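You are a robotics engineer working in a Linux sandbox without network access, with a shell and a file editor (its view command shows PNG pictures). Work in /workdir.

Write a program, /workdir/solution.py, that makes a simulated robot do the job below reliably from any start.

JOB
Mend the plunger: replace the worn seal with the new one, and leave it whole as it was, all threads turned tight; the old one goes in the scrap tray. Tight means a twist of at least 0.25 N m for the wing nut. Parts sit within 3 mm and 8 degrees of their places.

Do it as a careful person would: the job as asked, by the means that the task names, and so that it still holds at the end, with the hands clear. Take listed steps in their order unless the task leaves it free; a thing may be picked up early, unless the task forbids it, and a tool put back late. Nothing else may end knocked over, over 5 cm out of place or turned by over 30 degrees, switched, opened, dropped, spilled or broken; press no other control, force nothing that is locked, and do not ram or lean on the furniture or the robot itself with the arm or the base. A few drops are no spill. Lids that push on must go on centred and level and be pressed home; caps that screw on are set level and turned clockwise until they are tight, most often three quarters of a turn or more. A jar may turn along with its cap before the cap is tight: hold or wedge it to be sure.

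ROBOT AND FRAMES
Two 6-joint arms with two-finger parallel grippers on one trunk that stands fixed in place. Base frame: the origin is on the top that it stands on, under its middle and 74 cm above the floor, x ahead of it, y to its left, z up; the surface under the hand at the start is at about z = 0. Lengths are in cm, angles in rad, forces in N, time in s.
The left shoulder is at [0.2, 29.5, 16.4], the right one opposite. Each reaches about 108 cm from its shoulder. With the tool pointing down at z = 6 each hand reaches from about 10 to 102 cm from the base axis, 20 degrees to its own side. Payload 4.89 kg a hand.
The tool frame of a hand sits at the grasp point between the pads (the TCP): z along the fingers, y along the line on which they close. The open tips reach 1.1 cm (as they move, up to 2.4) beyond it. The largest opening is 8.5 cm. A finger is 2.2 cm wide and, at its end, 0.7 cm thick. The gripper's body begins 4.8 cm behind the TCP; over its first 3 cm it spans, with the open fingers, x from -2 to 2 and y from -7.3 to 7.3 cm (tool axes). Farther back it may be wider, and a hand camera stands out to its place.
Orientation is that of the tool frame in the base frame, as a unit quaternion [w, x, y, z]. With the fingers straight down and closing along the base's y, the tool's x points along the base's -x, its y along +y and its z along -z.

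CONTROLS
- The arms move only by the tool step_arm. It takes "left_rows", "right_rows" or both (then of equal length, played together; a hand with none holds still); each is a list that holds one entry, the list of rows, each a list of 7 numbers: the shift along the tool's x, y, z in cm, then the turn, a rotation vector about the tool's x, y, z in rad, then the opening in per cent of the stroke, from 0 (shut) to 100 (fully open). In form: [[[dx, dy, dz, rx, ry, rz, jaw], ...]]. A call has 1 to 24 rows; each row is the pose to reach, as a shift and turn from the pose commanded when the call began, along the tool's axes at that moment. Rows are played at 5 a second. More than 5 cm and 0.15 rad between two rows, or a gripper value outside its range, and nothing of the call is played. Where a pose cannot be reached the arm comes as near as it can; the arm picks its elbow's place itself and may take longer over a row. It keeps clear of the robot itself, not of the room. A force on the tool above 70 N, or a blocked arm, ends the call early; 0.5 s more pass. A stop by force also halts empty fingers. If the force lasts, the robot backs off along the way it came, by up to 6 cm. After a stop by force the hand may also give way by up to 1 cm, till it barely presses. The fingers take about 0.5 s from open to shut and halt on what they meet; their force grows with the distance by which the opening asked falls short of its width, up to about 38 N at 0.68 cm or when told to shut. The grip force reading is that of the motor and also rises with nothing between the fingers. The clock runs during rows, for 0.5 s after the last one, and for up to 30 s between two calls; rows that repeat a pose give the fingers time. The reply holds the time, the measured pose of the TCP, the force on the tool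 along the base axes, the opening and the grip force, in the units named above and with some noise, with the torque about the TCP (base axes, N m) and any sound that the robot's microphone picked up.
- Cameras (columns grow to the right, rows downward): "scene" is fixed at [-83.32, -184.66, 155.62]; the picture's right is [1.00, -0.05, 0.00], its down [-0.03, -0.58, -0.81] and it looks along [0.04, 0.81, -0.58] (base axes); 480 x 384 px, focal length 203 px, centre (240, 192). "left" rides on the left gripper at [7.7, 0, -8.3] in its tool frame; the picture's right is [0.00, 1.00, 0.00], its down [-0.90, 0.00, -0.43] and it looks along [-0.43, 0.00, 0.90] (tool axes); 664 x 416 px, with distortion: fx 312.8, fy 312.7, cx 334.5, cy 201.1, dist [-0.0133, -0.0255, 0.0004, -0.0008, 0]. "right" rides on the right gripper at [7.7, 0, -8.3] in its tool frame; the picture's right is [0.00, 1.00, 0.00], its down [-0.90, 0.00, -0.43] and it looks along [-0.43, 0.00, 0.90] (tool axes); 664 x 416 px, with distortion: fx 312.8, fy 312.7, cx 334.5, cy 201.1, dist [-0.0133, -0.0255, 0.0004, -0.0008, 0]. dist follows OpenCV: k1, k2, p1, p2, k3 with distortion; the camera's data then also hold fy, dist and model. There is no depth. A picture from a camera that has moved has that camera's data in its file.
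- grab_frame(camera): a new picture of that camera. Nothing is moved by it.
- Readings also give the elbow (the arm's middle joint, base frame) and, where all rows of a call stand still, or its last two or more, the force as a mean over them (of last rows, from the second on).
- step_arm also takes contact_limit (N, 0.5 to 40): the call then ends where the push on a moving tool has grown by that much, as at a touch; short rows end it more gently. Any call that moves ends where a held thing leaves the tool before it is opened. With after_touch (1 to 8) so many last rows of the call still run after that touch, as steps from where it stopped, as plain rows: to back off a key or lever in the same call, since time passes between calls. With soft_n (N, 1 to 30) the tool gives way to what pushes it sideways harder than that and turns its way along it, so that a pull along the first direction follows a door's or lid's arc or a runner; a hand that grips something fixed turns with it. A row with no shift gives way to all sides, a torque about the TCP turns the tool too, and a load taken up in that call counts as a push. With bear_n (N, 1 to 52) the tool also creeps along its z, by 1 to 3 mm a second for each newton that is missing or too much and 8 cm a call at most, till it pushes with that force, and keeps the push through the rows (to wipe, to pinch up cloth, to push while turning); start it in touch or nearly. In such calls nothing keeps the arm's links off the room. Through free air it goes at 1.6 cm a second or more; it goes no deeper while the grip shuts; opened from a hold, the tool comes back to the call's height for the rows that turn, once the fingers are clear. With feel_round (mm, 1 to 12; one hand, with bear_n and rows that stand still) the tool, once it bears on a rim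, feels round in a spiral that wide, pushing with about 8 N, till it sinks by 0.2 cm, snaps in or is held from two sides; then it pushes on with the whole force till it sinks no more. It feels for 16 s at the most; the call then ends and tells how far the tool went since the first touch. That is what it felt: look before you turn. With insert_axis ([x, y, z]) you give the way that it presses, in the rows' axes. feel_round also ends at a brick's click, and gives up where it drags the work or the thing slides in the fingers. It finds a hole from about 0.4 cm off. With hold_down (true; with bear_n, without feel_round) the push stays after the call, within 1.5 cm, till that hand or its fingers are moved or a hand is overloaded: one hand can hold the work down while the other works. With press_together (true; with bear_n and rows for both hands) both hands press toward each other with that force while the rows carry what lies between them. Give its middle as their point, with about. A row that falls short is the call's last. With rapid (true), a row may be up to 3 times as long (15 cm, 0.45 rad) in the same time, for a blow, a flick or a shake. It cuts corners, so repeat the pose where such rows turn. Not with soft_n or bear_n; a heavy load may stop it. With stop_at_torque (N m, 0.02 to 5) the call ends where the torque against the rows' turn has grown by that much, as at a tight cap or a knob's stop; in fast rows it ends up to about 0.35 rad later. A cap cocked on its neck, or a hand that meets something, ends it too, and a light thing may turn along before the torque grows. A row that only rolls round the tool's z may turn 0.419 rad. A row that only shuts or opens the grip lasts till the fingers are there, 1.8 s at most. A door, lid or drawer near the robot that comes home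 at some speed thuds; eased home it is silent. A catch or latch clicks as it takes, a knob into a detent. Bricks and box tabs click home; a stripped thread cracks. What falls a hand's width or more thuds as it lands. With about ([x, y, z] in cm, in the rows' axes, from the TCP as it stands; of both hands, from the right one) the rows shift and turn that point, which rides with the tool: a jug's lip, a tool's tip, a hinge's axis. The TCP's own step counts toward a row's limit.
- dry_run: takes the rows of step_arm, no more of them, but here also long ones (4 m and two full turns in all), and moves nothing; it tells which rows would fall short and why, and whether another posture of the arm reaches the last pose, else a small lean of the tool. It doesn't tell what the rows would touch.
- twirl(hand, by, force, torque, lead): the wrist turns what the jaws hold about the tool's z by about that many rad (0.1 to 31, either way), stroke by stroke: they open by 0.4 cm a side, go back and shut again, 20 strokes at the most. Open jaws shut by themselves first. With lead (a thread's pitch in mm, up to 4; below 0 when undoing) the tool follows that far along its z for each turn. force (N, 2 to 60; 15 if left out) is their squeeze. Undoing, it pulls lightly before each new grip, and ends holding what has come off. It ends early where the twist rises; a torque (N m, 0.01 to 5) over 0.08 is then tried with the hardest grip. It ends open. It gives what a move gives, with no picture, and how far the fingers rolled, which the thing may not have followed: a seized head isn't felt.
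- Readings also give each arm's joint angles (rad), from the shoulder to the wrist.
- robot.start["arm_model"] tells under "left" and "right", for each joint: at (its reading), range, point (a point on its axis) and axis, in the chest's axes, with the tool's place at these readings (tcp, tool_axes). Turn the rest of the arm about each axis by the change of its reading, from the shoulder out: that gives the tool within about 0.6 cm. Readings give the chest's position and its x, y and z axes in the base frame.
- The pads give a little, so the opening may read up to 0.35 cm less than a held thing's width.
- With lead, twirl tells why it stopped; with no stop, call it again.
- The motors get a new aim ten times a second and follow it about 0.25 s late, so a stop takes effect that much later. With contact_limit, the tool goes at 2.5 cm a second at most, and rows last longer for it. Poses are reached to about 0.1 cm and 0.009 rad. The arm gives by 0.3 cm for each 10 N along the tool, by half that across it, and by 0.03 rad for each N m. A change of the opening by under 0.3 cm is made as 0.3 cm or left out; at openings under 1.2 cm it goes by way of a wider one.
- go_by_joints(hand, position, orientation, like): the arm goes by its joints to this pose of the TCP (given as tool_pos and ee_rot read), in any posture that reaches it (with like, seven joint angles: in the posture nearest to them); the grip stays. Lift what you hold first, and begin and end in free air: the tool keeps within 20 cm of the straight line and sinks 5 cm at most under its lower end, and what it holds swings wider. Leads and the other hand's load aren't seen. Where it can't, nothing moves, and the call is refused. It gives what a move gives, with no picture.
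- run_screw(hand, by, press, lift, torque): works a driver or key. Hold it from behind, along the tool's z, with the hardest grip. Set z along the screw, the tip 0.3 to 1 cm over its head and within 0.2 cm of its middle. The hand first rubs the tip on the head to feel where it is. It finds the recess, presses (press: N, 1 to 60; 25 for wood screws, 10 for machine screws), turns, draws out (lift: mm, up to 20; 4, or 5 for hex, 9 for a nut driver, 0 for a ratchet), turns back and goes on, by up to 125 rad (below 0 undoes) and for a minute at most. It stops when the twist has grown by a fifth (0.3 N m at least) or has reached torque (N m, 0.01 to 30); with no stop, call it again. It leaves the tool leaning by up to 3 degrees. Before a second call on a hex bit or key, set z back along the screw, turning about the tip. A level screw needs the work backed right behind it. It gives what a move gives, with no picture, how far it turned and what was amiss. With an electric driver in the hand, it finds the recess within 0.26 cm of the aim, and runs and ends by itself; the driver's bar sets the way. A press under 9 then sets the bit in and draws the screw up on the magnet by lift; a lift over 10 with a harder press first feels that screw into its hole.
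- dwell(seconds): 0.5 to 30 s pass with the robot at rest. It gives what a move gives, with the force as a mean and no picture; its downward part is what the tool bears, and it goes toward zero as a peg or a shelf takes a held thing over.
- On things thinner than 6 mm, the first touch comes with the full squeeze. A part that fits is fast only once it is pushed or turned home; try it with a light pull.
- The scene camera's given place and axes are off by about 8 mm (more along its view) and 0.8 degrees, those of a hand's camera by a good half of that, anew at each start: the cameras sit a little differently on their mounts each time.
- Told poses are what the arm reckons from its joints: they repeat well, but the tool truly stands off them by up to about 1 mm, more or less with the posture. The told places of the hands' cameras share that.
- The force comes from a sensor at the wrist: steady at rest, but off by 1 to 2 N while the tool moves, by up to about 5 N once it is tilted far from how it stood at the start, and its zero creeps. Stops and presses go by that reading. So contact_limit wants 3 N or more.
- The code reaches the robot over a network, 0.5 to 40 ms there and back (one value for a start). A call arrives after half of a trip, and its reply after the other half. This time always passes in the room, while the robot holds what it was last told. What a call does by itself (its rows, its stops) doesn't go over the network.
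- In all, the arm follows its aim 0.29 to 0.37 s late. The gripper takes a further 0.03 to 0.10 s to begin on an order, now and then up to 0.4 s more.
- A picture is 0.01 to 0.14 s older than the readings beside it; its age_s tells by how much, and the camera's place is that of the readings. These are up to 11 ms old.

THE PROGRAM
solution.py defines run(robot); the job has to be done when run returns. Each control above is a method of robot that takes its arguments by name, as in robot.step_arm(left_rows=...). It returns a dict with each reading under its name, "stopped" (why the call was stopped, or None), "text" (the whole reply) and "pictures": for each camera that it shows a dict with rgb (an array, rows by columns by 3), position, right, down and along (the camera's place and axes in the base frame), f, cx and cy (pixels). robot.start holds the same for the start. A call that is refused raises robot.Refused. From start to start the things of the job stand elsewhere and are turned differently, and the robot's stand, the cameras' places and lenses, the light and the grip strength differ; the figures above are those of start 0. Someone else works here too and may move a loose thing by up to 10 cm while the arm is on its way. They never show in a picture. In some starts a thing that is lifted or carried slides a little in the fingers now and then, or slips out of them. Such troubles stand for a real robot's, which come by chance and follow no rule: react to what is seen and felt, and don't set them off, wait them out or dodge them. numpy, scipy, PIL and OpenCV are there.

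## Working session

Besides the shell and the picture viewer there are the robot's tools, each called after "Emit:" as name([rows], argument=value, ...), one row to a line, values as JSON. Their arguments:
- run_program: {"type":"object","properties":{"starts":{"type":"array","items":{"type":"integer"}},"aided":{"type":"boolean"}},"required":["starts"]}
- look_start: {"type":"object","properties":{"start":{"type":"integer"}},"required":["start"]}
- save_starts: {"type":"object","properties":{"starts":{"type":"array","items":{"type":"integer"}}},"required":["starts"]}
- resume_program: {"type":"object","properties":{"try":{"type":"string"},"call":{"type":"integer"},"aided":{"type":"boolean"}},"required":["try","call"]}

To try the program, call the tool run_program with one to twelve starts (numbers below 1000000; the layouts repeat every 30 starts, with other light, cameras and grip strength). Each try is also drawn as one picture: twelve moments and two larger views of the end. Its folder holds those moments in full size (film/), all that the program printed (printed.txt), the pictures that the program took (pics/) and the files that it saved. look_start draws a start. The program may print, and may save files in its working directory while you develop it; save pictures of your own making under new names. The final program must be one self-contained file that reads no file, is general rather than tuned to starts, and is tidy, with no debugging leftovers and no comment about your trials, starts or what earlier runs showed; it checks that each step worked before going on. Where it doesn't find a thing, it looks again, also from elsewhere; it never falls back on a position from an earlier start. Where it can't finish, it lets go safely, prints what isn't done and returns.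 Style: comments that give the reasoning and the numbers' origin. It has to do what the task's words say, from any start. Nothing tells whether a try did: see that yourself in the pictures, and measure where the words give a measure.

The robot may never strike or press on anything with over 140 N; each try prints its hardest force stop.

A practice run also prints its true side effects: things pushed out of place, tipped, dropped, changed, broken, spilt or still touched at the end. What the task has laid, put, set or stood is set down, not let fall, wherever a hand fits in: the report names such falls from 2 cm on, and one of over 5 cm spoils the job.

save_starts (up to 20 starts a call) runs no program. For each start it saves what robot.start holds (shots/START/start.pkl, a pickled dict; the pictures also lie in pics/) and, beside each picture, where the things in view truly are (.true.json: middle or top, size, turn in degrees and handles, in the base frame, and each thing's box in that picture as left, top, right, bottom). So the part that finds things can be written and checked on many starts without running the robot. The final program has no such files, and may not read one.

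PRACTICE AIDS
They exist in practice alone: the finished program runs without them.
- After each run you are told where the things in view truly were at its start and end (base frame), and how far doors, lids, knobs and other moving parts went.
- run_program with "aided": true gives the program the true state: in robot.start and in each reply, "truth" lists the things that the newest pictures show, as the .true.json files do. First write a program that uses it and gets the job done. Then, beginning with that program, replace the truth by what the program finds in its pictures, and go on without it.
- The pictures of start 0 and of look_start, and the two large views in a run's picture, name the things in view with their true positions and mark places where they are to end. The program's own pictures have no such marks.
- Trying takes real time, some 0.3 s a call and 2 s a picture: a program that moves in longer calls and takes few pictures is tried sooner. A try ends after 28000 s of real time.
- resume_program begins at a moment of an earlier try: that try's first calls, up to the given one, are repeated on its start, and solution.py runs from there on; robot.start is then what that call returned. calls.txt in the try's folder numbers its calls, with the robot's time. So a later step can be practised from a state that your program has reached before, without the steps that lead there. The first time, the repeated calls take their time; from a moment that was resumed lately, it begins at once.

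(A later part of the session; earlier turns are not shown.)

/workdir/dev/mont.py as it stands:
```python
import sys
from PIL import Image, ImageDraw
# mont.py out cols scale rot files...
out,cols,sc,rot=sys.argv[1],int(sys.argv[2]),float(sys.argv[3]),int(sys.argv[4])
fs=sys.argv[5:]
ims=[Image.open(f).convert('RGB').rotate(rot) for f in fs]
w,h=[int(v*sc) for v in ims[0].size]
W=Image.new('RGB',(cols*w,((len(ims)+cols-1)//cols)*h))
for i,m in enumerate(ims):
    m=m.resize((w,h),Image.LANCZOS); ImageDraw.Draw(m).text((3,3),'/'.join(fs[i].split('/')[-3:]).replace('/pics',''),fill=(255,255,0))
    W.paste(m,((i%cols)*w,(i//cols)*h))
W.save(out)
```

```bash
cd /workdir && cat > dev/lib0.py <<'E'
import numpy as np, cv2, pickle, json
from scipy.spatial.transform import Rotation as Rot
np.set_printoptions(precision=3, suppress=True, linewidth=160)

def qmat(q):
    return Rot.from_quat([q[1], q[2], q[3], q[0]]).as_matrix()
def down(yaw=0.0, lean=0.0):
    return Rot.from_euler('z', yaw).as_matrix() @ Rot.from_euler('y', -lean).as_matrix() @ np.diag([-1., 1., -1.])
def tip(gap): return 1.1 + np.sqrt(5.75**2 - (gap/2 - .55)**2) - 4.4
class Arm:
    last = None
    def __init__(s, robot, side):
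        if Arm.last is None: Arm.last = robot.start
        s.robot, s.side = robot, side
        s.jaw = min(100., s.gap / 8.5 * 100) if s.get('finger_force') < 3 else 0.
        s.sync()
    def sync(s): s.p, s.R = s.pos, s.rot
    def get(s, k): return Arm.last[f'{s.side}_{k}']
    @property
    def pos(s): return np.array(s.get('tool_pos'))
    @property
    def rot(s): return qmat(s.get('ee_rot'))
    @property
    def force(s): return np.array(s.get('contact_force'))
    @property
    def gap(s): return s.get('finger_gap')
    def show(s, tag=''):
        r = Arm.last
        print(tag, 't', r['time'], 'pos', s.get('tool_pos'), 'dr', Rot.from_matrix(s.rot @ s.R.T).as_rotvec(), 'F', r.get(f'{s.side}_mean force', s.get('contact_force')), 'T', s.get('wrist_torque'), 'gap', s.gap, s.get('finger_force'), r['stopped'] or '',
              *[l for l in r['text'].split('\n') if not l.startswith(('left', 'right', 'chest', 'head', 'time', 'stopped'))])
    def rows(s, rows, **kw):
        Arm.last = s.robot.step_arm(**{f'{s.side}_rows': [[[float(v) for v in r] for r in rows]]}, **kw)
        if Arm.last['stopped'] or 'bear_n' in kw or 'soft_n' in kw: s.sync()
        else:
            s.p = s.p + s.R @ np.array(rows[-1][:3]); s.R = s.R @ Rot.from_rotvec(rows[-1][3:6]).as_matrix()
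        return Arm.last
    def move(s, p, R=None, width=None, step=4.0, turn=0.14, hold=0, **kw):
        p = np.array(p, float)
        if width is not None: s.jaw = float(np.clip(width / 8.5 * 100, 0, 100))
        while True:
            d = s.R.T @ (p - s.p)
            w = Rot.from_matrix(s.R.T @ R).as_rotvec() if R is not None else np.zeros(3)
            n = max(1, int(np.ceil(max(np.linalg.norm(d) / step, np.linalg.norm(w) / turn))))
            rows = [[*(d * min(i, n) / n), *(w * min(i, n) / n), s.jaw] for i in range(1, min(n + hold, 24) + 1)]
            r = s.rows(rows, **kw)
            if n <= 24 or r['stopped']: return r
    def exact(s, p, R, v=False, **kw):
        s.move(p, R, hold=3, **kw)
        for _ in range(3):
            if v: s.show('   ex')
            s.sync()
            if np.linalg.norm(s.p - p) < 0.025 and Rot.from_matrix(s.R.T @ R).magnitude() < 0.004: break
            s.move(p, R, hold=3)
    def roll(s, ang, rise=0., rate=0.4, hold=0, **kw):
        n = int(np.ceil(abs(ang) / rate))
        return s.rows([[0, 0, -rise * min(i, n) / n, 0, 0, -ang * min(i, n) / n, s.jaw] for i in range(1, n + 1 + hold)], **kw)
    def grip(s, width, n=2):
        s.jaw = float(np.clip(width / 8.5 * 100, 0, 100))
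        return s.rows([[0] * 6 + [s.jaw]] * n)
    def dwell(s, t=0.5):
        Arm.last = s.robot.dwell(seconds=t)
    def pic(s):
        return s.robot.grab_frame(camera=s.side)
def cam_pose(target, dist, yaw, lean):
    R = down(yaw, lean)
    along = R @ np.array([-0.43, 0, 0.903])
    c = np.array(target) - along * dist
    return c - R @ np.array([7.7, 0, -8.3]), R
def truth(names=None):
    for t in Arm.last.get('truth', []):
        if t['name'] not in ('leaflet', 'scrap tray') and (names is None or t['name'] in names): print('    ', t['name'], t['centre'], t['yaw'], t['tilt'], t['foot_top_z'])
def tpic(a, names=None):
    r = a.pic()
    for t in r.get('truth', []):
        if t['name'] not in ('leaflet', 'scrap tray') and (names is None or t['name'] in names): print('    ', t['name'], t['centre'], t['yaw'], t['tilt'], t['foot_top_z'])
E
cat > dev/e4.py <<'E'
def run(robot):
    A, L_ = Arm(robot, 'right'), Arm(robot, 'left')
    L_.move([45, 35, 42], down())
    A.move([30, -20, 38], down(-0.8))
    A.exact([30, -12, 20], down(-np.pi/2), width=7.5, v=True)
    A.exact([30, -12, 15.4], down(-np.pi/2), step=1.5, v=True)
    for k in range(16):
        A.grip(1.5); A.show(f'g{k}')
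        A.roll(np.pi, 0.1, hold=2, rate=0.3); A.show(' turned'); truth(['wing nut'])
        A.move(A.p + [0, 0, 0.25], hold=2); A.show(' pull')
        if k % 3 == 0: tpic(A, ['wing nut'])
        if A.force[2] > -2.5: break
        A.move(A.p - [0, 0, 0.25])
        A.grip(7.5)
        A.roll(-np.pi)
    A.move(A.p + [0, 0, 3], hold=2, step=1); A.show('up'); tpic(A)
E
cat dev/lib0.py dev/e4.py > solution.py
cat > dev/last.sh <<'E'
cd /workdir; D=$(ls -d runs/* | tail -1); echo $D; cut -c1-${1:-230} $D/printed.txt; tail -1 $D/calls.txt; ls $D/pics | grep png | tr '\n' ' '; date
E
```

```text
(no output)
```

Emit:
run_program(starts=[3], aided=true)

```text
start 3: the program ran to its end; ended at 145 s after 85 calls; force stops 0; side effects: pp nut is still touched; picture: runs/007_start3/film.png
truly, at the start (base frame, cm): new seal middle [24.2, -31.6, 0.8], turned -23.0 degrees; brass spacer middle [30.0, -12.0, 8.4], turned -90.0 degrees; seal middle [30.0, -12.0, 10.6], turned -90.0 degrees; follower middle [30.0, -12.0, 11.5], turned -90.0 degrees; wing nut middle [30.0, -12.0, 14.2], turned -90.0 degrees; worn seal middle [30.0, -12.0, 7.4], turned -90.0 degrees; scrap tray top [27.3, 11.5, 0.4], turned -97.0 degrees; leaflet middle [51.2, -20.0, 13.3], turned -100.0 degrees; scrap tray middle [27.3, 11.5, 1.2], turned -97.0 degrees
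truly, at the end (base frame, cm): new seal middle [24.2, -31.6, 0.8], turned -23.0 degrees; brass spacer middle [30.0, -12.0, 8.4], turned -90.0 degrees; seal middle [30.0, -12.0, 10.6], turned -90.0 degrees; follower middle [30.0, -12.0, 11.5], turned -90.0 degrees; wing nut middle [30.0, -12.0, 18.5], turned -92.0 degrees; worn seal middle [30.0, -12.0, 7.4], turned -90.0 degrees; scrap tray top [27.3, 11.5, 0.4], turned -97.0 degrees; leaflet middle [51.2, -20.0, 13.3], turned -100.0 degrees; scrap tray middle [27.3, 11.5, 1.2], turned -97.0 degrees
-12.01, 16.22] dr [-0.003  0.     0.   ] F [-0.12, -0.17, 0.02] T [0.05, -0.01, -0.01] gap 2.27 41.3 
     wing nut [30.0, -12.0, 14.9] -91.0 0 [13.5, 16.3]
 pull t 100.2 pos [30.01, -12.01, 16.22] dr [-0.003  0.     0.   ] F [1.27, 0.62, -8.62] T [0.05, -0.01, 0.0] gap 2.27 41.0 
g8 t 106.1 pos [30.02, -11.98, 16.22] dr [-0.001  0.004  0.   ] F [-0.14, -0.04, -0.49] T [0.03, 0.04, -0.01] gap 2.27 41.2 
 turned t 109.3 pos [30.0, -12.05, 16.32] dr [-0.003  0.     0.003] F [0.22, -0.62, -0.38] T [0.06, -0.14, 0.01] gap 2.27 40.6 
     wing nut [30.0, -12.0, 15.0] 89.0 0 [13.6, 16.4]
 pull t 110.5 pos [30.0, -12.05, 16.32] dr [-0.001  0.001  0.003] F [1.57, 0.27, -9.06] T [0.11, -0.01, 0.0] gap 2.27 41.3 
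g9 t 116.2 pos [30.01, -12.03, 16.31] dr [0.001 0.007 0.003] F [-0.48, -0.25, -0.3] T [0.05, -0.04, 0.0] gap 2.27 40.7 
 turned t 119.4 pos [30.0, -11.99, 16.39] dr [-0.003  0.     0.   ] F [-0.36, -0.6, -0.66] T [0.12, 0.01, 0.0] gap 2.27 41.0 
     wing nut [30.0, -12.0, 15.1] -92.0 0 [13.7, 16.5]
 pull t 120.6 pos [30.0, -11.99, 16.4] dr [-0.003  0.     0.   ] F [1.16, 0.08, -6.39] T [0.16, -0.05, 0.02] gap 2.27 41.3 
     wing nut [30.0, -12.0, 15.1] -92.0 0 [13.7, 16.5]
g10 t 128.2 pos [30.01, -11.97, 16.44] dr [0.001 0.007 0.003] F [-0.21, 0.31, -0.09] T [-0.07, 0.03, -0.01] gap 2.27 41.8 
 turned t 131.4 pos [30.01, -12.06, 16.53] dr [-0.    -0.003 -0.004] F [0.27, -0.52, 0.05] T [-0.04, 0.01, -0.01] gap 2.27 41.1 
     wing nut [30.0, -12.0, 15.2] 88.0 0 [13.8, 16.6]
 pull t 132.7 pos [30.01, -12.06, 16.53] dr [-0.    -0.003 -0.004] F [0.85, 0.38, -6.01] T [0.02, -0.02, 0.01] gap 2.27 41.4 
g11 t 138.5 pos [30.02, -12.05, 16.53] dr [0.001 0.004 0.003] F [-0.02, 0.15, -0.57] T [-0.02, 0.03, -0.01] gap 2.27 41.3 
 turned t 141.8 pos [30.02, -12.01, 16.6] dr [-0.003  0.     0.003] F [0.04, 0.21, -0.22] T [0.02, -0.01, 0.0] gap 2.27 41.3 
     wing nut [30.0, -12.0, 15.2] -92.0 0 [13.8, 16.7]
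 pull t 143.0 pos [30.03, -12.03, 16.9] dr [-0.003  0.     0.   ] F [-0.1, 0.24, -0.71] T [-0.05, -0.03, 0.0] gap 2.27 41.3 
up t 144.8 pos [30.01, -12.01, 19.87] dr [-0.001  0.007  0.   ] F [-0.3, 0.18, -1.68] T [-0.06, -0.02, -0.01] gap 2.27 41.0 
     new seal [24.2, -31.6, 0.8] -23.0 0 [0.0, 1.6]
     brass spacer [30.0, -12.0, 8.4] -90.0 0 [7.0, 9.8]
     seal [30.0, -12.0, 10.6] -90.0 0 [9.8, 11.4]
     follower [30.0, -12.0, 11.5] -90.0 0 [10.2, 12.8]
     wing nut [30.0, -12.0, 18.5] -92.0 1 [17.1, 19.9]
     worn seal [30.0, -12.0, 7.4] -90.0 0 [6.6, 8.2]
```

```bash
bash /workdir/dev/last.sh
```

```text
runs/007_start3
   ex t 7.7 pos [29.92, -12.04, 19.94] dr [ 0.    -0.003  0.003] F [0.43, 0.41, -0.23] T [0.01, 0.08, 0.02] gap 7.53 0.0 
   ex t 9.1 pos [30.06, -12.02, 19.97] dr [ 0.001 -0.001 -0.006] F [0.03, -0.01, 0.06] T [0.02, 0.02, 0.01] gap 7.53 0.1 
   ex t 10.5 pos [30.06, -12.02, 19.96] dr [0.001 0.007 0.003] F [0.17, 0.47, -0.31] T [-0.06, 0.05, 0.02] gap 7.53 0.0 
   ex t 13.9 pos [29.95, -11.98, 15.48] dr [ 0.    -0.003  0.003] F [0.06, 0.17, 0.08] T [-0.01, 0.0, 0.03] gap 7.53 0.1 
   ex t 15.4 pos [30.03, -12.0, 15.39] dr [ 0.    -0.003 -0.006] F [-0.62, 0.28, 0.31] T [-0.02, -0.07, 0.01] gap 7.53 0.1 
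   ex t 16.8 pos [29.95, -11.98, 15.38] dr [-0.001 -0.001  0.003] F [-0.25, 0.52, -0.19] T [-0.08, 0.0, 0.02] gap 7.53 0.0 
g0 t 20.0 pos [30.0, -11.99, 15.47] dr [ 0.    -0.     0.006] F [-0.61, 0.06, 0.33] T [0.04, 0.11, 0.04] gap 2.27 40.9 
 turned t 23.2 pos [30.01, -12.03, 15.58] dr [-0.006  0.     0.   ] F [-0.23, 0.37, -0.49] T [-0.04, -0.31, 0.03] gap 2.27 40.7 
     wing nut [30.0, -12.0, 14.3] 90.0 0 [12.9, 15.7]
 pull t 24.4 pos [30.02, -12.03, 15.58] dr [-0.004  0.001  0.   ] F [0.32, 0.94, -6.66] T [-0.04, -0.25, 0.03] gap 2.27 41.0 
     wing nut [30.0, -12.0, 14.3] 90.0 0 [12.9, 15.7]
g1 t 30.3 pos [30.01, -12.02, 15.58] dr [-0.004  0.001  0.   ] F [-0.83, 0.12, -0.23] T [-0.03, -0.1, 0.02] gap 2.27 41.3 
 turned t 33.5 pos [30.01, -12.01, 15.66] dr [-0.003  0.     0.003] F [-0.51, 0.39, -0.16] T [-0.01, -0.07, -0.01] gap 2.27 40.8 
     wing nut [30.0, -12.0, 14.4] -90.0 0 [13.0, 15.8]
 pull t 34.8 pos [30.01, -12.01, 15.66] dr [-0.003  0.     0.003] F [0.54, 0.88, -6.22] T [-0.06, -0.05, 0.03] gap 2.27 40.9 
g2 t 40.6 pos [30.02, -12.01, 15.65] dr [ 0.     0.003 -0.001] F [-0.16, -0.09, -0.05] T [-0.04, 0.03, -0.03] gap 2.27 41.8 
 turned t 43.9 pos [30.01, -12.06, 15.75] dr [-0.006  0.     0.001] F [-0.25, -0.02, -0.47] T [-0.03, -0.08, -0.04] gap 2.27 41.4 
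     wing nut [30.0, -12.0, 14.5] 90.0 0 [13.1, 15.9]
 pull t 45.1 pos [30.01, -12.06, 15.75] dr [-0.003  0.     0.001] F [0.5, 0.63, -6.51] T [-0.01, -0.09, -0.03] gap 2.27 41.3 
g3 t 50.9 pos [30.02, -12.06, 15.73] dr [-0.004  0.007 -0.003] F [0.02, -0.25, -0.32] T [0.02, -0.05, -0.01] gap 2.27 41.8 
 turned t 54.1 pos [29.99, -12.01, 15.82] dr [-0.003  0.     0.   ] F [-0.29, 0.77, 0.21] T [-0.06, 0.0, -0.01] gap 2.27 41.0 
     wing nut [30.0, -12.0, 14.5] -90.0 0 [13.1, 15.9]
 pull t 55.4 pos [29.99, -12.01, 15.82] dr [-0.004  0.001 -0.003] F [1.39, 1.43, -8.08] T [-0.09, 0.05, -0.02] gap 2.27 41.2 
     wing nut [30.0, -12.0, 14.5] -90.0 0 [13.1, 15.9]
g4 t 61.5 pos [29.99, -12.0, 15.81] dr [0.    0.003 0.   ] F [-0.23, 0.12, -0.11] T [0.02, -0.03, 0.0] gap 2.27 40.6 
 turned t 65.5 pos [30.03, -12.04, 15.88] dr [-0.006  0.    -0.003] F [0.32, 0.43, -0.5] T [-0.03, -0.05, 0.02] gap 2.27 41.2 
     wing nut [30.0, -12.0, 14.6] 89.0 0 [13.2, 16.0]
 pull t 66.7 pos [30.03, -12.04, 15.88] dr [-0.006  0.    -0.003] F [1.23, 1.3, -9.5] T [-0.02, -0.05, 0.01] gap 2.27 41.1 
g5 t 73.5 pos [30.04, -12.03, 15.92] dr [0.001 0.004 0.003] F [0.19, -0.04, -0.02] T [0.0, 0.01, 0.01] gap 2.27 40.9 
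 turned t 76.7 pos [30.03, -12.01, 16.02] dr [-0.003  0.    -0.001] F [-0.1, -0.22, 0.05] T [0.12, -0.01, -0.01] gap 2.27 41.2 
     wing nut [30.0, -12.0, 14.7] -91.0 0 [13.3, 16.1]
 pull t 77.9 pos [30.03, -12.01, 16.02] dr [-0.003  0.    -0.001] F [1.18, 0.35, -8.66] T [0.1, -0.05, -0.01] gap 2.27 41.5 
g6 t 83.8 pos [30.04, -12.0, 16.01] dr [ 0.001  0.001 -0.001] F [-0.02, -0.05, -0.62] T [0.03, -0.01, 0.02] gap 2.27 41.3 
 turned t 87.8 pos [29.99, -12.04, 16.1] dr [-0.003  0.     0.001] F [0.91, 0.23, -0.33] T [-0.02, 0.09, -0.01] gap 2.27 41.0 
     wing nut [30.0, -12.0, 14.8] 89.0 0 [13.4, 16.2]
 pull t 89.1 pos [29.99, -12.04, 16.1] dr [-0.003  0.     0.001] F [1.94, 1.19, -9.14] T [-0.01, 0.05, -0.01] gap 2.27 41.1 
     wing nut [30.0, -12.0, 14.8] 89.0 0 [13.4, 16.2]
g7 t 95.8 pos [30.0, -12.02, 16.15] dr [-0.001  0.007  0.   ] F [-0.32, 0.18, -0.09] T [-0.01, 0.03, 0.02] gap 2.27 40.7 
 turned t 99.0 pos [30.01, -12.01, 16.22] dr [-0.003  0.     0.   ] F [-0.12, -0.17, 0.02] T [0.05, -0.01, -0.01] gap 2.27 41.3 
     wing nut [30.0, -12.0, 14.9] -91.0 0 [13.5, 16.3]
 pull t 100.2 pos [30.01, -12.01, 16.22] dr [-0.003  0.     0.   ] F [1.27, 0.62, -8.62] T [0.05, -0.01, 0.0] gap 2.27 41.0 
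g8 t 106.1 pos [30.02, -11.98, 16.22] dr [-0.001  0.004  0.   ] F [-0.14, -0.04, -0.49] T [0.03, 0.04, -0.01] gap 2.27 41.2 
 turned t 109.3 pos [30.0, -12.05, 16.32] dr [-0.003  0.     0.003] F [0.22, -0.62, -0.38] T [0.06, -0.14, 0.01] gap 2.27 40.6 
     wing nut [30.0, -12.0, 15.0] 89.0 0 [13.6, 16.4]
 pull t 110.5 pos [30.0, -12.05, 16.32] dr [-0.001  0.001  0.003] F [1.57, 0.27, -9.06] T [0.11, -0.01, 0.0] gap 2.27 41.3 
g9 t 116.2 pos [30.01, -12.03, 16.31] dr [0.001 0.007 0.003] F [-0.48, -0.25, -0.3] T [0.05, -0.04, 0.0] gap 2.27 40.7 
 turned t 119.4 pos [30.0, -11.99, 16.39] dr [-0.003  0.     0.   ] F [-0.36, -0.6, -0.66] T [0.12, 0.01, 0.0] gap 2.27 41.0 
     wing nut [30.0, -12.0, 15.1] -92.0 0 [13.7, 16.5]
 pull t 120.6 pos [30.0, -11.99, 16.4] dr [-0.003  0.     0.   ] F [1.16, 0.08, -6.39] T [0.16, -0.05, 0.02] gap 2.27 41.3 
     wing nut [30.0, -12.0, 15.1] -92.0 0 [13.7, 16.5]
g10 t 128.2 pos [30.01, -11.97, 16.44] dr [0.001 0.007 0.003] F [-0.21, 0.31, -0.09] T [-0.07, 0.03, -0.01] gap 2.27 41.8 
 turned t 131.4 pos [30.01, -12.06, 16.53] dr [-0.    -0.003 -0.004] F [0.27, -0.52, 0.05] T [-0.04, 0.01, -0.01] gap 2.27 41.1 
     wing nut [30.0, -12.0, 15.2] 88.0 0 [13.8, 16.6]
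 pull t 132.7 pos [30.01, -12.06, 16.53] dr [-0.    -0.003 -0.004] F [0.85, 0.38, -6.01] T [0.02, -0.02, 0.01] gap 2.27 41.4 
g11 t 138.5 pos [30.02, -12.05, 16.53] dr [0.001 0.004 0.003] F [-0.02, 0.15, -0.57] T [-0.02, 0.03, -0.01] gap 2.27 41.3 
 turned t 141.8 pos [30.02, -12.01, 16.6] dr [-0.003  0.     0.003] F [0.04, 0.21, -0.22] T [0.02, -0.01, 0.0] gap 2.27 41.3 
     wing nut [30.0, -12.0, 15.2] -92.0 0 [13.8, 16.7]
 pull t 143.0 pos [30.03, -12.03, 16.9] dr [-0.003  0.     0.   ] F [-0.1, 0.24, -0.71] T [-0.05, -0.03, 0.0] gap 2.27 41.3 
up t 144.8 pos [30.01, -12.01, 19.87] dr [-0.001  0.007  0.   ] F [-0.3, 0.18, -1.68] T [-0.06, -0.02, -0.01] gap 2.27 41.0 
     new seal [24.2, -31.6, 0.8] -23.0 0 [0.0, 1.6]
     brass spacer [30.0, -12.0, 8.4] -90.0 0 [7.0, 9.8]
     seal [30.0, -12.0, 10.6] -90.0 0 [9.8, 11.4]
     follower [30.0, -12.0, 11.5] -90.0 0 [10.2, 12.8]
     wing nut [30.0, -12.0, 18.5] -92.0 1 [17.1, 19.9]
     worn seal [30.0, -12.0, 7.4] -90.0 0 [6.6, 8.2]
85 144.8 s grab_frame
000_left.png 000_right.png 000_scene.png 018_right.png 042_right.png 068_right.png 092_right.png 109_right.png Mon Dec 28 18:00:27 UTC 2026
```

```bash
cd /workdir && cat > dev/e5.py <<'E'
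def setdown(A, xy, z, R, openw):
    A.move([*xy, A.p[2]], R)
    A.move([*xy, z + 0.6], R, hold=2); A.show(' over'); 
    A.move([*xy, z - 0.4], R, step=0.1, contact_limit=4); A.show(' touch')
    A.grip(openw); A.show(' open')
    A.move([*xy, z + 6], R, hold=2); tpic(A)
    A.move([*xy, 21], R)
def run(robot):
    A = Arm(robot, 'right')
    A.jaw = 1.5/8.5*100
    R = down(0)
    A.move([30, -12, 21], R)
    setdown(A, (33, -25), 19.87 - 17.1, R, 4.0)
    for name, dia, tipz, foot, spot in [('follower', 3.0, 11.55, 10.2, (19, -12)), ('seal', 5.2, 10.05, 9.8, (19, -3)), ('brass spacer', 4.1, 8.4, 7.0, (19, -21)), ('worn seal', 5.2, 6.85, 6.6, (27.3, 11.5))]:
        print(name)
        z = tipz + tip(dia)
        A.move([30, -12, 21], R, width=dia + 1.6, hold=2); tpic(A, [name])
        A.move([30, -12, z + 1.5], R, hold=1)
        A.move([30, -12, z], R, step=0.15, hold=2, contact_limit=5); A.show(' at')
        for w in (0.3, 0.0, -0.35, -0.7):
            A.grip(dia + w); A.show(f' g{w}')
        tpic(A, [name])
        z0 = A.p[2]
        for dz in (0.2, 0.5, 1.0, 2.0):
            A.move([30, -12, z0 + dz], R, hold=2, step=0.3); A.show(f' up{dz}'); truth([name])
        A.move([30, -12, 21], R, step=1.0, hold=2); A.show(' out'); tpic(A, [name])
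        setdown(A, spot, z0 - foot + (0.4 if name == 'worn seal' else 0), R, dia + 1.6)
    A.move([30, -12, 21], R, width=8.5, hold=2); tpic(A)
E
cat dev/lib0.py dev/e5.py > solution.py
```

```text
(no output)
```

Emit:
resume_program(try="runs/007_start3", call=84, aided=true)

```text
start 3: the program ran to its end; ended at 276 s after 98 calls; force stops 0; side effects: none; picture: runs/008_start3/film.png
truly, at the start (base frame, cm): new seal middle [24.2, -31.6, 0.8], turned -23.0 degrees; brass spacer middle [30.0, -12.0, 8.4], turned -90.0 degrees; seal middle [30.0, -12.0, 10.6], turned -90.0 degrees; follower middle [30.0, -12.0, 11.5], turned -90.0 degrees; wing nut middle [30.0, -12.0, 14.2], turned -90.0 degrees; worn seal middle [30.0, -12.0, 7.4], turned -90.0 degrees; scrap tray top [27.3, 11.5, 0.4], turned -97.0 degrees; leaflet middle [51.2, -20.0, 13.3], turned -100.0 degrees; scrap tray middle [27.3, 11.5, 1.2], turned -97.0 degrees
truly, at the end (base frame, cm): new seal middle [24.2, -31.6, 0.8], turned -23.0 degrees; brass spacer middle [19.0, -21.0, 1.4], turned -90.0 degrees; seal middle [19.0, -3.0, 0.8], turned -90.0 degrees; follower middle [19.0, -12.0, 1.3], turned -90.0 degrees; wing nut middle [33.0, -24.9, 1.4], turned 178.0 degrees; worn seal middle [27.3, 11.5, 1.2], turned -90.0 degrees; scrap tray top [27.3, 11.5, 0.4], turned -97.0 degrees; leaflet middle [51.2, -20.0, 13.3], turned -100.0 degrees; scrap tray middle [27.3, 11.5, 1.2], turned -97.0 degrees
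 0.06, 0.33] T [-0.03, -0.06, -0.02] gap 5.55 0.2 
 g0.0 t 252.4 pos [29.97, -11.98, 9.06] dr [0. 0. 0.] F [-0.17, 0.13, 0.26] T [0.0, 0.0, -0.01] gap 5.25 0.0 
 g-0.35 t 253.4 pos [29.97, -11.98, 9.08] dr [ 0.    -0.002 -0.   ] F [-0.3, 0.07, 0.41] T [-0.02, 0.02, -0.02] gap 5.2 19.9 
 g-0.7 t 254.4 pos [29.97, -11.98, 9.08] dr [ 0.    -0.002 -0.   ] F [-0.23, 0.05, 0.37] T [0.01, -0.02, -0.01] gap 5.2 32.6 
     worn seal [30.0, -12.0, 7.4] -90.0 0 [6.6, 8.2]
 up0.2 t 255.6 pos [29.95, -11.97, 9.26] dr [ 0.    -0.002  0.002] F [-0.26, 0.11, -0.05] T [0.01, -0.03, -0.04] gap 5.2 32.5 
     worn seal [30.0, -12.0, 7.6] -90.0 0 [6.8, 8.4]
 up0.5 t 257.1 pos [29.96, -11.98, 9.57] dr [ 0.    -0.002  0.002] F [0.04, 0.29, -0.64] T [-0.01, 0.05, -0.03] gap 5.2 32.6 
     worn seal [30.0, -12.0, 7.9] -90.0 0 [7.1, 8.7]
 up1.0 t 258.5 pos [29.92, -11.97, 10.07] dr [ 0.    -0.002  0.002] F [-0.25, 0.29, -0.89] T [0.0, -0.01, -0.01] gap 5.2 32.4 
     worn seal [30.0, -12.0, 8.4] -90.0 0 [7.6, 9.2]
 up2.0 t 260.3 pos [30.01, -11.99, 11.06] dr [ 0.    -0.002  0.002] F [0.17, 0.36, -0.7] T [-0.06, 0.04, -0.01] gap 5.2 32.6 
     worn seal [30.1, -12.0, 9.4] -90.0 0 [8.6, 10.2]
 out t 263.3 pos [29.95, -12.03, 21.05] dr [0.    0.    0.002] F [-0.18, 0.24, -0.56] T [-0.03, -0.02, -0.01] gap 5.2 32.6 
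     worn seal [30.0, -12.0, 19.4] -90.0 0 [18.6, 20.2]
 over t 267.1 pos [27.3, 11.5, 3.42] dr [0.    0.    0.002] F [0.14, 0.63, -0.21] T [-0.05, -0.02, 0.01] gap 5.2 32.5 
 touch t 269.4 pos [27.31, 11.51, 2.87] dr [0. 0. 0.] F [-0.2, 0.5, 1.2] T [-0.04, -0.02, 0.03] gap 5.2 32.3 stopped in row 9 (right hand): the force on the tool changed by as much as was asked; the commanded pose now lies on the row's line, as far along as the tool got
 open t 270.6 pos [27.31, 11.51, 2.86] dr [-0.     0.002  0.   ] F [-0.34, 0.57, 0.83] T [-0.05, -0.05, 0.02] gap 6.8 0.1 
     new seal [24.2, -31.6, 0.8] -23.0 0 [0.0, 1.6]
     brass spacer [19.0, -21.0, 1.4] -90.0 0 [0.0, 2.8]
     seal [19.0, -3.0, 0.8] -90.0 0 [0.0, 1.6]
     follower [19.0, -12.0, 1.3] -90.0 0 [0.0, 2.6]
     wing nut [33.0, -24.9, 1.4] 178.0 0 [0.0, 2.8]
     worn seal [27.3, 11.5, 1.2] -90.0 0 [0.4, 2.0]
     new seal [24.2, -31.6, 0.8] -23.0 0 [0.0, 1.6]
     brass spacer [19.0, -21.0, 1.4] -90.0 0 [0.0, 2.8]
     seal [19.0, -3.0, 0.8] -90.0 0 [0.0, 1.6]
     follower [19.0, -12.0, 1.3] -90.0 0 [0.0, 2.6]
     wing nut [33.0, -24.9, 1.4] 178.0 0 [0.0, 2.8]
     worn seal [27.3, 11.5, 1.2] -90.0 0 [0.4, 2.0]
```

```bash
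bash /workdir/dev/last.sh
```

```text
runs/008_start3
 over t 151.2 pos [33.05, -24.96, 3.44] dr [ 0.    -0.004  0.002] F [0.32, -0.21, -1.15] T [0.09, 0.0, 0.02] gap 2.27 41.0 
 touch t 153.7 pos [33.08, -24.94, 2.78] dr [0. 0. 0.] F [0.0, -0.1, 0.2] T [0.01, -0.02, 0.02] gap 2.27 41.1 stopped in row 10 (right hand): the force on the tool changed by as much as was asked; the commanded pose now lies on th
 open t 154.9 pos [33.08, -24.93, 2.77] dr [0. 0. 0.] F [-0.2, -0.13, 0.11] T [0.02, -0.01, 0.01] gap 4.0 0.1 
     new seal [24.2, -31.6, 0.8] -23.0 0 [0.0, 1.6]
     brass spacer [30.0, -12.0, 8.4] -90.0 0 [7.0, 9.8]
     seal [30.0, -12.0, 10.6] -90.0 0 [9.8, 11.4]
     follower [30.0, -12.0, 11.5] -90.0 0 [10.2, 12.8]
     wing nut [33.0, -24.9, 1.4] 178.0 0 [0.0, 2.8]
     worn seal [30.0, -12.0, 7.4] -90.0 0 [6.6, 8.2]
follower
     follower [30.0, -12.0, 11.5] -90.0 0 [10.2, 12.8]
 at t 163.8 pos [30.04, -11.98, 13.89] dr [0.002 0.004 0.002] F [0.19, 0.07, -0.08] T [0.01, 0.04, 0.01] gap 4.6 0.1 
 g0.3 t 165.0 pos [30.04, -11.98, 13.89] dr [0.002 0.004 0.002] F [0.16, 0.02, -0.11] T [0.0, 0.05, 0.01] gap 3.27 0.0 
 g0.0 t 166.0 pos [30.04, -11.98, 13.89] dr [0.002 0.004 0.002] F [0.18, -0.14, -0.14] T [0.04, 0.07, 0.02] gap 3.0 0.5 
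 g-0.35 t 167.2 pos [30.04, -11.98, 13.89] dr [0.002 0.004 0.002] F [0.2, -0.14, 0.01] T [0.04, 0.03, 0.02] gap 3.0 19.3 
 g-0.7 t 168.3 pos [30.04, -11.98, 13.9] dr [0.002 0.004 0.002] F [0.23, -0.1, 0.03] T [0.0, 0.05, 0.02] gap 3.0 40.1 
     follower [30.0, -12.0, 11.5] -90.0 0 [10.2, 12.8]
 up0.2 t 169.5 pos [30.05, -11.99, 14.05] dr [0.002 0.004 0.002] F [0.35, 0.12, -1.79] T [0.01, 0.05, 0.02] gap 3.0 41.1 
     follower [30.0, -12.0, 11.7] -90.0 0 [10.4, 13.0]
 up0.5 t 170.9 pos [30.04, -11.96, 14.36] dr [0.002 0.004 0.002] F [-0.31, -0.33, -1.89] T [0.06, -0.05, 0.0] gap 3.0 40.4 
     follower [30.0, -12.0, 12.0] -90.0 0 [10.7, 13.3]
 up1.0 t 172.3 pos [30.03, -11.98, 14.9] dr [0.002 0.004 0.002] F [0.16, 0.09, -2.18] T [0.0, 0.06, -0.01] gap 3.0 39.4 
     follower [30.0, -12.0, 12.5] -90.0 0 [11.2, 13.8]
 up2.0 t 174.2 pos [30.02, -11.99, 15.94] dr [0.002 0.004 0.002] F [0.03, 0.14, -2.27] T [0.03, 0.03, 0.01] gap 3.0 40.5 
     follower [30.0, -12.0, 13.5] -90.0 0 [12.2, 14.8]
 out t 176.4 pos [30.0, -12.0, 20.95] dr [0.002 0.004 0.002] F [0.27, -0.21, -2.03] T [0.05, 0.05, 0.0] gap 3.0 40.5 
     follower [30.0, -12.0, 18.6] -90.0 0 [17.3, 19.9]
 over t 179.6 pos [18.99, -12.0, 4.34] dr [-0.    -0.002  0.002] F [0.34, 0.38, -1.86] T [0.03, 0.02, 0.01] gap 3.0 40.0 
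 touch t 181.9 pos [19.01, -11.99, 3.7] dr [0. 0. 0.] F [0.1, 0.4, 0.2] T [-0.04, 0.02, 0.03] gap 3.0 40.5 stopped in row 9 (right hand): the force on the tool changed by as much as was asked; the commanded pose now lies on the ro
 open t 183.1 pos [19.02, -11.99, 3.7] dr [0. 0. 0.] F [0.08, 0.31, 0.19] T [-0.04, 0.01, 0.02] gap 4.65 0.1 
     new seal [24.2, -31.6, 0.8] -23.0 0 [0.0, 1.6]
     brass spacer [30.0, -12.0, 8.4] -90.0 0 [7.0, 9.8]
     seal [30.0, -12.0, 10.6] -90.0 0 [9.8, 11.4]
     follower [19.0, -12.0, 1.3] -90.0 0 [0.0, 2.6]
     wing nut [33.0, -24.9, 1.4] 178.0 0 [0.0, 2.8]
     worn seal [30.0, -12.0, 7.4] -90.0 0 [6.6, 8.2]
seal
     seal [30.0, -12.0, 10.6] -90.0 0 [9.8, 11.4]
 at t 191.6 pos [30.02, -12.02, 12.1] dr [ 0.    -0.002  0.002] F [-0.1, 0.36, 0.24] T [-0.01, -0.03, -0.01] gap 6.85 0.1 
 g0.3 t 192.8 pos [30.01, -12.02, 12.1] dr [ 0.    -0.002  0.002] F [-0.11, 0.34, 0.26] T [-0.06, -0.02, 0.0] gap 5.53 0.2 
 g0.0 t 193.8 pos [30.01, -12.02, 12.09] dr [ 0.    -0.002  0.002] F [-0.12, 0.38, 0.28] T [-0.05, -0.02, 0.01] gap 5.25 0.1 
 g-0.35 t 194.8 pos [30.01, -12.02, 12.11] dr [ 0.    -0.002  0.002] F [-0.14, 0.35, 0.58] T [-0.04, -0.01, 0.01] gap 5.2 18.8 
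 g-0.7 t 196.1 pos [30.01, -12.02, 12.11] dr [ 0.    -0.002  0.002] F [-0.07, 0.25, 0.56] T [-0.05, 0.02, 0.01] gap 5.2 32.2 
     seal [30.0, -12.0, 10.6] -90.0 0 [9.8, 11.4]
 up0.2 t 197.3 pos [30.0, -12.05, 12.31] dr [ 0.    -0.002  0.002] F [-0.09, 0.03, -0.12] T [0.0, 0.04, 0.01] gap 5.2 32.1 
     seal [30.0, -12.0, 10.8] -90.0 0 [10.0, 11.6]
 up0.5 t 198.7 pos [29.98, -12.01, 12.62] dr [ 0.    -0.002  0.002] F [-0.06, 0.3, -0.71] T [-0.02, 0.04, 0.01] gap 5.2 32.7 
     seal [30.0, -12.0, 11.1] -90.0 0 [10.3, 11.9]
 up1.0 t 200.1 pos [30.07, -12.05, 13.06] dr [ 0.    -0.002  0.002] F [-0.11, -0.02, -0.84] T [0.04, 0.0, -0.03] gap 5.2 32.7 
     seal [30.1, -12.0, 11.5] -90.0 0 [10.7, 12.3]
 up2.0 t 201.9 pos [30.07, -12.03, 14.11] dr [ 0.    -0.002  0.002] F [0.03, 0.1, -0.97] T [-0.01, 0.02, -0.02] gap 5.2 32.7 
     seal [30.1, -12.0, 12.6] -90.0 0 [11.8, 13.4]
 out t 204.3 pos [30.06, -12.02, 20.99] dr [ 0.    -0.002  0.002] F [0.32, 0.17, -0.6] T [-0.02, 0.07, -0.01] gap 5.2 32.5 
     seal [30.0, -12.0, 19.5] -90.0 0 [18.7, 20.3]
 over t 207.8 pos [19.0, -3.09, 2.92] dr [ 0.002 -0.002  0.002] F [-0.16, 0.47, -0.15] T [0.02, -0.06, 0.01] gap 5.2 32.6 
 touch t 210.1 pos [19.03, -2.97, 2.32] dr [0. 0. 0.] F [-0.1, 0.1, 0.0] T [0.03, -0.03, 0.01] gap 5.2 32.2 stopped in row 9 (right hand): the force on the tool changed by as much as was asked; the commanded pose now lies on the r
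 open t 211.3 pos [19.03, -2.97, 2.31] dr [0. 0. 0.] F [-0.24, -0.05, -0.01] T [0.02, -0.04, 0.0] gap 6.8 0.1 
     new seal [24.2, -31.6, 0.8] -23.0 0 [0.0, 1.6]
     brass spacer [30.0, -12.0, 8.4] -90.0 0 [7.0, 9.8]
     seal [19.0, -3.0, 0.8] -90.0 0 [0.0, 1.6]
     follower [19.0, -12.0, 1.3] -90.0 0 [0.0, 2.6]
     wing nut [33.0, -24.9, 1.4] 178.0 0 [0.0, 2.8]
     worn seal [30.0, -12.0, 7.4] -90.0 0 [6.6, 8.2]
brass spacer
     brass spacer [30.0, -12.0, 8.4] -90.0 0 [7.0, 9.8]
 at t 220.4 pos [29.98, -12.1, 10.67] dr [-0.004  0.004 -0.008] F [-0.12, 0.47, 0.28] T [-0.03, 0.0, 0.03] gap 5.67 0.0 
 g0.3 t 221.6 pos [29.98, -12.1, 10.67] dr [-0.004  0.004 -0.008] F [-0.12, 0.48, 0.29] T [-0.05, 0.0, 0.03] gap 4.4 0.1 
 g0.0 t 223.3 pos [29.98, -12.09, 10.67] dr [-0.004  0.004 -0.008] F [-0.01, 0.78, 0.36] T [-0.04, -0.01, 0.02] gap 4.08 0.1 
 g-0.35 t 224.5 pos [29.98, -12.1, 10.67] dr [-0.004  0.004 -0.008] F [-0.04, 0.65, 0.47] T [-0.04, 0.03, 0.03] gap 4.08 19.6 
 g-0.7 t 225.7 pos [29.98, -12.09, 10.67] dr [-0.004  0.004 -0.008] F [-0.05, 0.59, 0.47] T [-0.06, 0.01, 0.03] gap 4.08 40.2 
     brass spacer [30.0, -12.1, 8.4] -90.0 0 [7.0, 9.8]
 up0.2 t 226.9 pos [29.98, -12.09, 10.76] dr [-0.004  0.004 -0.008] F [-0.1, 0.36, -2.65] T [0.0, -0.01, 0.01] gap 4.08 41.2 
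     brass spacer [30.0, -12.1, 8.5] -90.0 0 [7.1, 9.9]
 up0.5 t 228.3 pos [29.95, -12.11, 11.0] dr [-0.004  0.004 -0.008] F [0.22, 0.16, -2.62] T [0.0, 0.04, 0.0] gap 4.08 41.0 
     brass spacer [30.0, -12.1, 8.7] -90.0 0 [7.3, 10.1]
 up1.0 t 229.8 pos [29.95, -12.09, 11.66] dr [-0.004  0.004 -0.008] F [-0.05, 0.29, -2.91] T [-0.05, 0.02, -0.01] gap 4.08 40.5 
     brass spacer [30.0, -12.1, 9.4] -90.0 0 [8.0, 10.8]
 up2.0 t 231.6 pos [29.98, -12.11, 12.62] dr [-0.004  0.004 -0.008] F [0.17, 0.56, -3.52] T [-0.07, 0.04, 0.0] gap 4.08 40.9 
     brass spacer [30.0, -12.1, 10.4] -90.0 0 [9.0, 11.8]
 out t 234.4 pos [30.01, -12.06, 20.94] dr [-0.004  0.004 -0.008] F [-0.15, 0.01, -3.46] T [-0.02, 0.04, -0.02] gap 4.08 40.9 
     brass spacer [30.0, -12.1, 18.7] -90.0 0 [17.3, 20.1]
 over t 237.8 pos [18.94, -21.02, 4.3] dr [-0.004  0.004 -0.008] F [0.84, 0.46, -3.02] T [0.03, 0.05, -0.01] gap 4.08 41.2 
 touch t 240.2 pos [18.96, -21.02, 3.67] dr [0. 0. 0.] F [0.0, 0.1, -2.9] T [-0.01, 0.02, 0.01] gap 4.08 40.4 stopped in row 9 (right hand): the force on the tool changed by as much as was asked; the commanded pose now lies on the
 open t 241.4 pos [18.96, -21.02, 3.67] dr [0. 0. 0.] F [-0.05, 0.13, -0.61] T [0.03, 0.01, 0.0] gap 5.75 0.1 
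     new seal [24.2, -31.6, 0.8] -23.0 0 [0.0, 1.6]
     brass spacer [19.0, -21.0, 1.4] -90.0 0 [0.0, 2.8]
     seal [19.0, -3.0, 0.8] -90.0 0 [0.0, 1.6]
     follower [19.0, -12.0, 1.3] -90.0 0 [0.0, 2.6]
     wing nut [33.0, -24.9, 1.4] 178.0 0 [0.0, 2.8]
     worn seal [30.0, -12.0, 7.4] -90.0 0 [6.6, 8.2]
worn seal
     worn seal [30.0, -12.0, 7.4] -90.0 0 [6.6, 8.2]
 at t 250.1 pos [29.97, -11.98, 9.06] dr [0. 0. 0.] F [-1.36, -0.83, 3.92] T [0.01, -0.04, -0.02] gap 6.85 0.0 stopped in row 12 (right hand): the force on the tool changed by as much as was asked; the commanded pose now lies on t
 g0.3 t 251.3 pos [29.97, -11.98, 9.06] dr [0. 0. 0.] F [-0.2, 0.06, 0.33] T [-0.03, -0.06, -0.02] gap 5.55 0.2 
 g0.0 t 252.4 pos [29.97, -11.98, 9.06] dr [0. 0. 0.] F [-0.17, 0.13, 0.26] T [0.0, 0.0, -0.01] gap 5.25 0.0 
 g-0.35 t 253.4 pos [29.97, -11.98, 9.08] dr [ 0.    -0.002 -0.   ] F [-0.3, 0.07, 0.41] T [-0.02, 0.02, -0.02] gap 5.2 19.9 
 g-0.7 t 254.4 pos [29.97, -11.98, 9.08] dr [ 0.    -0.002 -0.   ] F [-0.23, 0.05, 0.37] T [0.01, -0.02, -0.01] gap 5.2 32.6 
     worn seal [30.0, -12.0, 7.4] -90.0 0 [6.6, 8.2]
 up0.2 t 255.6 pos [29.95, -11.97, 9.26] dr [ 0.    -0.002  0.002] F [-0.26, 0.11, -0.05] T [0.01, -0.03, -0.04] gap 5.2 32.5 
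     worn seal [30.0, -12.0, 7.6] -90.0 0 [6.8, 8.4]
 up0.5 t 257.1 pos [29.96, -11.98, 9.57] dr [ 0.    -0.002  0.002] F [0.04, 0.29, -0.64] T [-0.01, 0.05, -0.03] gap 5.2 32.6 
     worn seal [30.0, -12.0, 7.9] -90.0 0 [7.1, 8.7]
 up1.0 t 258.5 pos [29.92, -11.97, 10.07] dr [ 0.    -0.002  0.002] F [-0.25, 0.29, -0.89] T [0.0, -0.01, -0.01] gap 5.2 32.4 
     worn seal [30.0, -12.0, 8.4] -90.0 0 [7.6, 9.2]
 up2.0 t 260.3 pos [30.01, -11.99, 11.06] dr [ 0.    -0.002  0.002] F [0.17, 0.36, -0.7] T [-0.06, 0.04, -0.01] gap 5.2 32.6 
     worn seal [30.1, -12.0, 9.4] -90.0 0 [8.6, 10.2]
 out t 263.3 pos [29.95, -12.03, 21.05] dr [0.    0.    0.002] F [-0.18, 0.24, -0.56] T [-0.03, -0.02, -0.01] gap 5.2 32.6 
     worn seal [30.0, -12.0, 19.4] -90.0 0 [18.6, 20.2]
 over t 267.1 pos [27.3, 11.5, 3.42] dr [0.    0.    0.002] F [0.14, 0.63, -0.21] T [-0.05, -0.02, 0.01] gap 5.2 32.5 
 touch t 269.4 pos [27.31, 11.51, 2.87] dr [0. 0. 0.] F [-0.2, 0.5, 1.2] T [-0.04, -0.02, 0.03] gap 5.2 32.3 stopped in row 9 (right hand): the force on the tool changed by as much as was asked; the commanded pose now lies on the 
 open t 270.6 pos [27.31, 11.51, 2.86] dr [-0.     0.002  0.   ] F [-0.34, 0.57, 0.83] T [-0.05, -0.05, 0.02] gap 6.8 0.1 
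     new seal [24.2, -31.6, 0.8] -23.0 0 [0.0, 1.6]
     brass spacer [19.0, -21.0, 1.4] -90.0 0 [0.0, 2.8]
     seal [19.0, -3.0, 0.8] -90.0 0 [0.0, 1.6]
     follower [19.0, -12.0, 1.3] -90.0 0 [0.0, 2.6]
     wing nut [33.0, -24.9, 1.4] 178.0 0 [0.0, 2.8]
     worn seal [27.3, 11.5, 1.2] -90.0 0 [0.4, 2.0]
     new seal [24.2, -31.6, 0.8] -23.0 0 [0.0, 1.6]
     brass spacer [19.0, -21.0, 1.4] -90.0 0 [0.0, 2.8]
     seal [19.0, -3.0, 0.8] -90.0 0 [0.0, 1.6]
     follower [19.0, -12.0, 1.3] -90.0 0 [0.0, 2.6]
     wing nut [33.0, -24.9, 1.4] 178.0 0 [0.0, 2.8]
     worn seal [27.3, 11.5, 1.2] -90.0 0 [0.4, 2.0]
182 275.7 s grab_frame
117_right.png 121_right.png 129_right.png 135_right.png 142_right.png 146_right.png 153_right.png 160_right.png 167_right.png 170_right.png 178_right.png 185_right.png 191_right.png 194_right.png 202_right.png 209_right.png 215_right.png 218_right.png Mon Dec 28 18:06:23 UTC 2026
```

```bash
cd /workdir && P=runs/008_start3/pics; python3 dev/mont.py m.png 3 0.9 180 runs/007_start3/pics/109_right.png $P/117_right.png $P/121_right.png $P/135_right.png $P/146_right.png $P/160_right.png $P/170_right.png $P/185_right.png $P/194_right.png $P/209_right.png $P/215_right.png $P/218_right.png
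```

```text
(no output)
```

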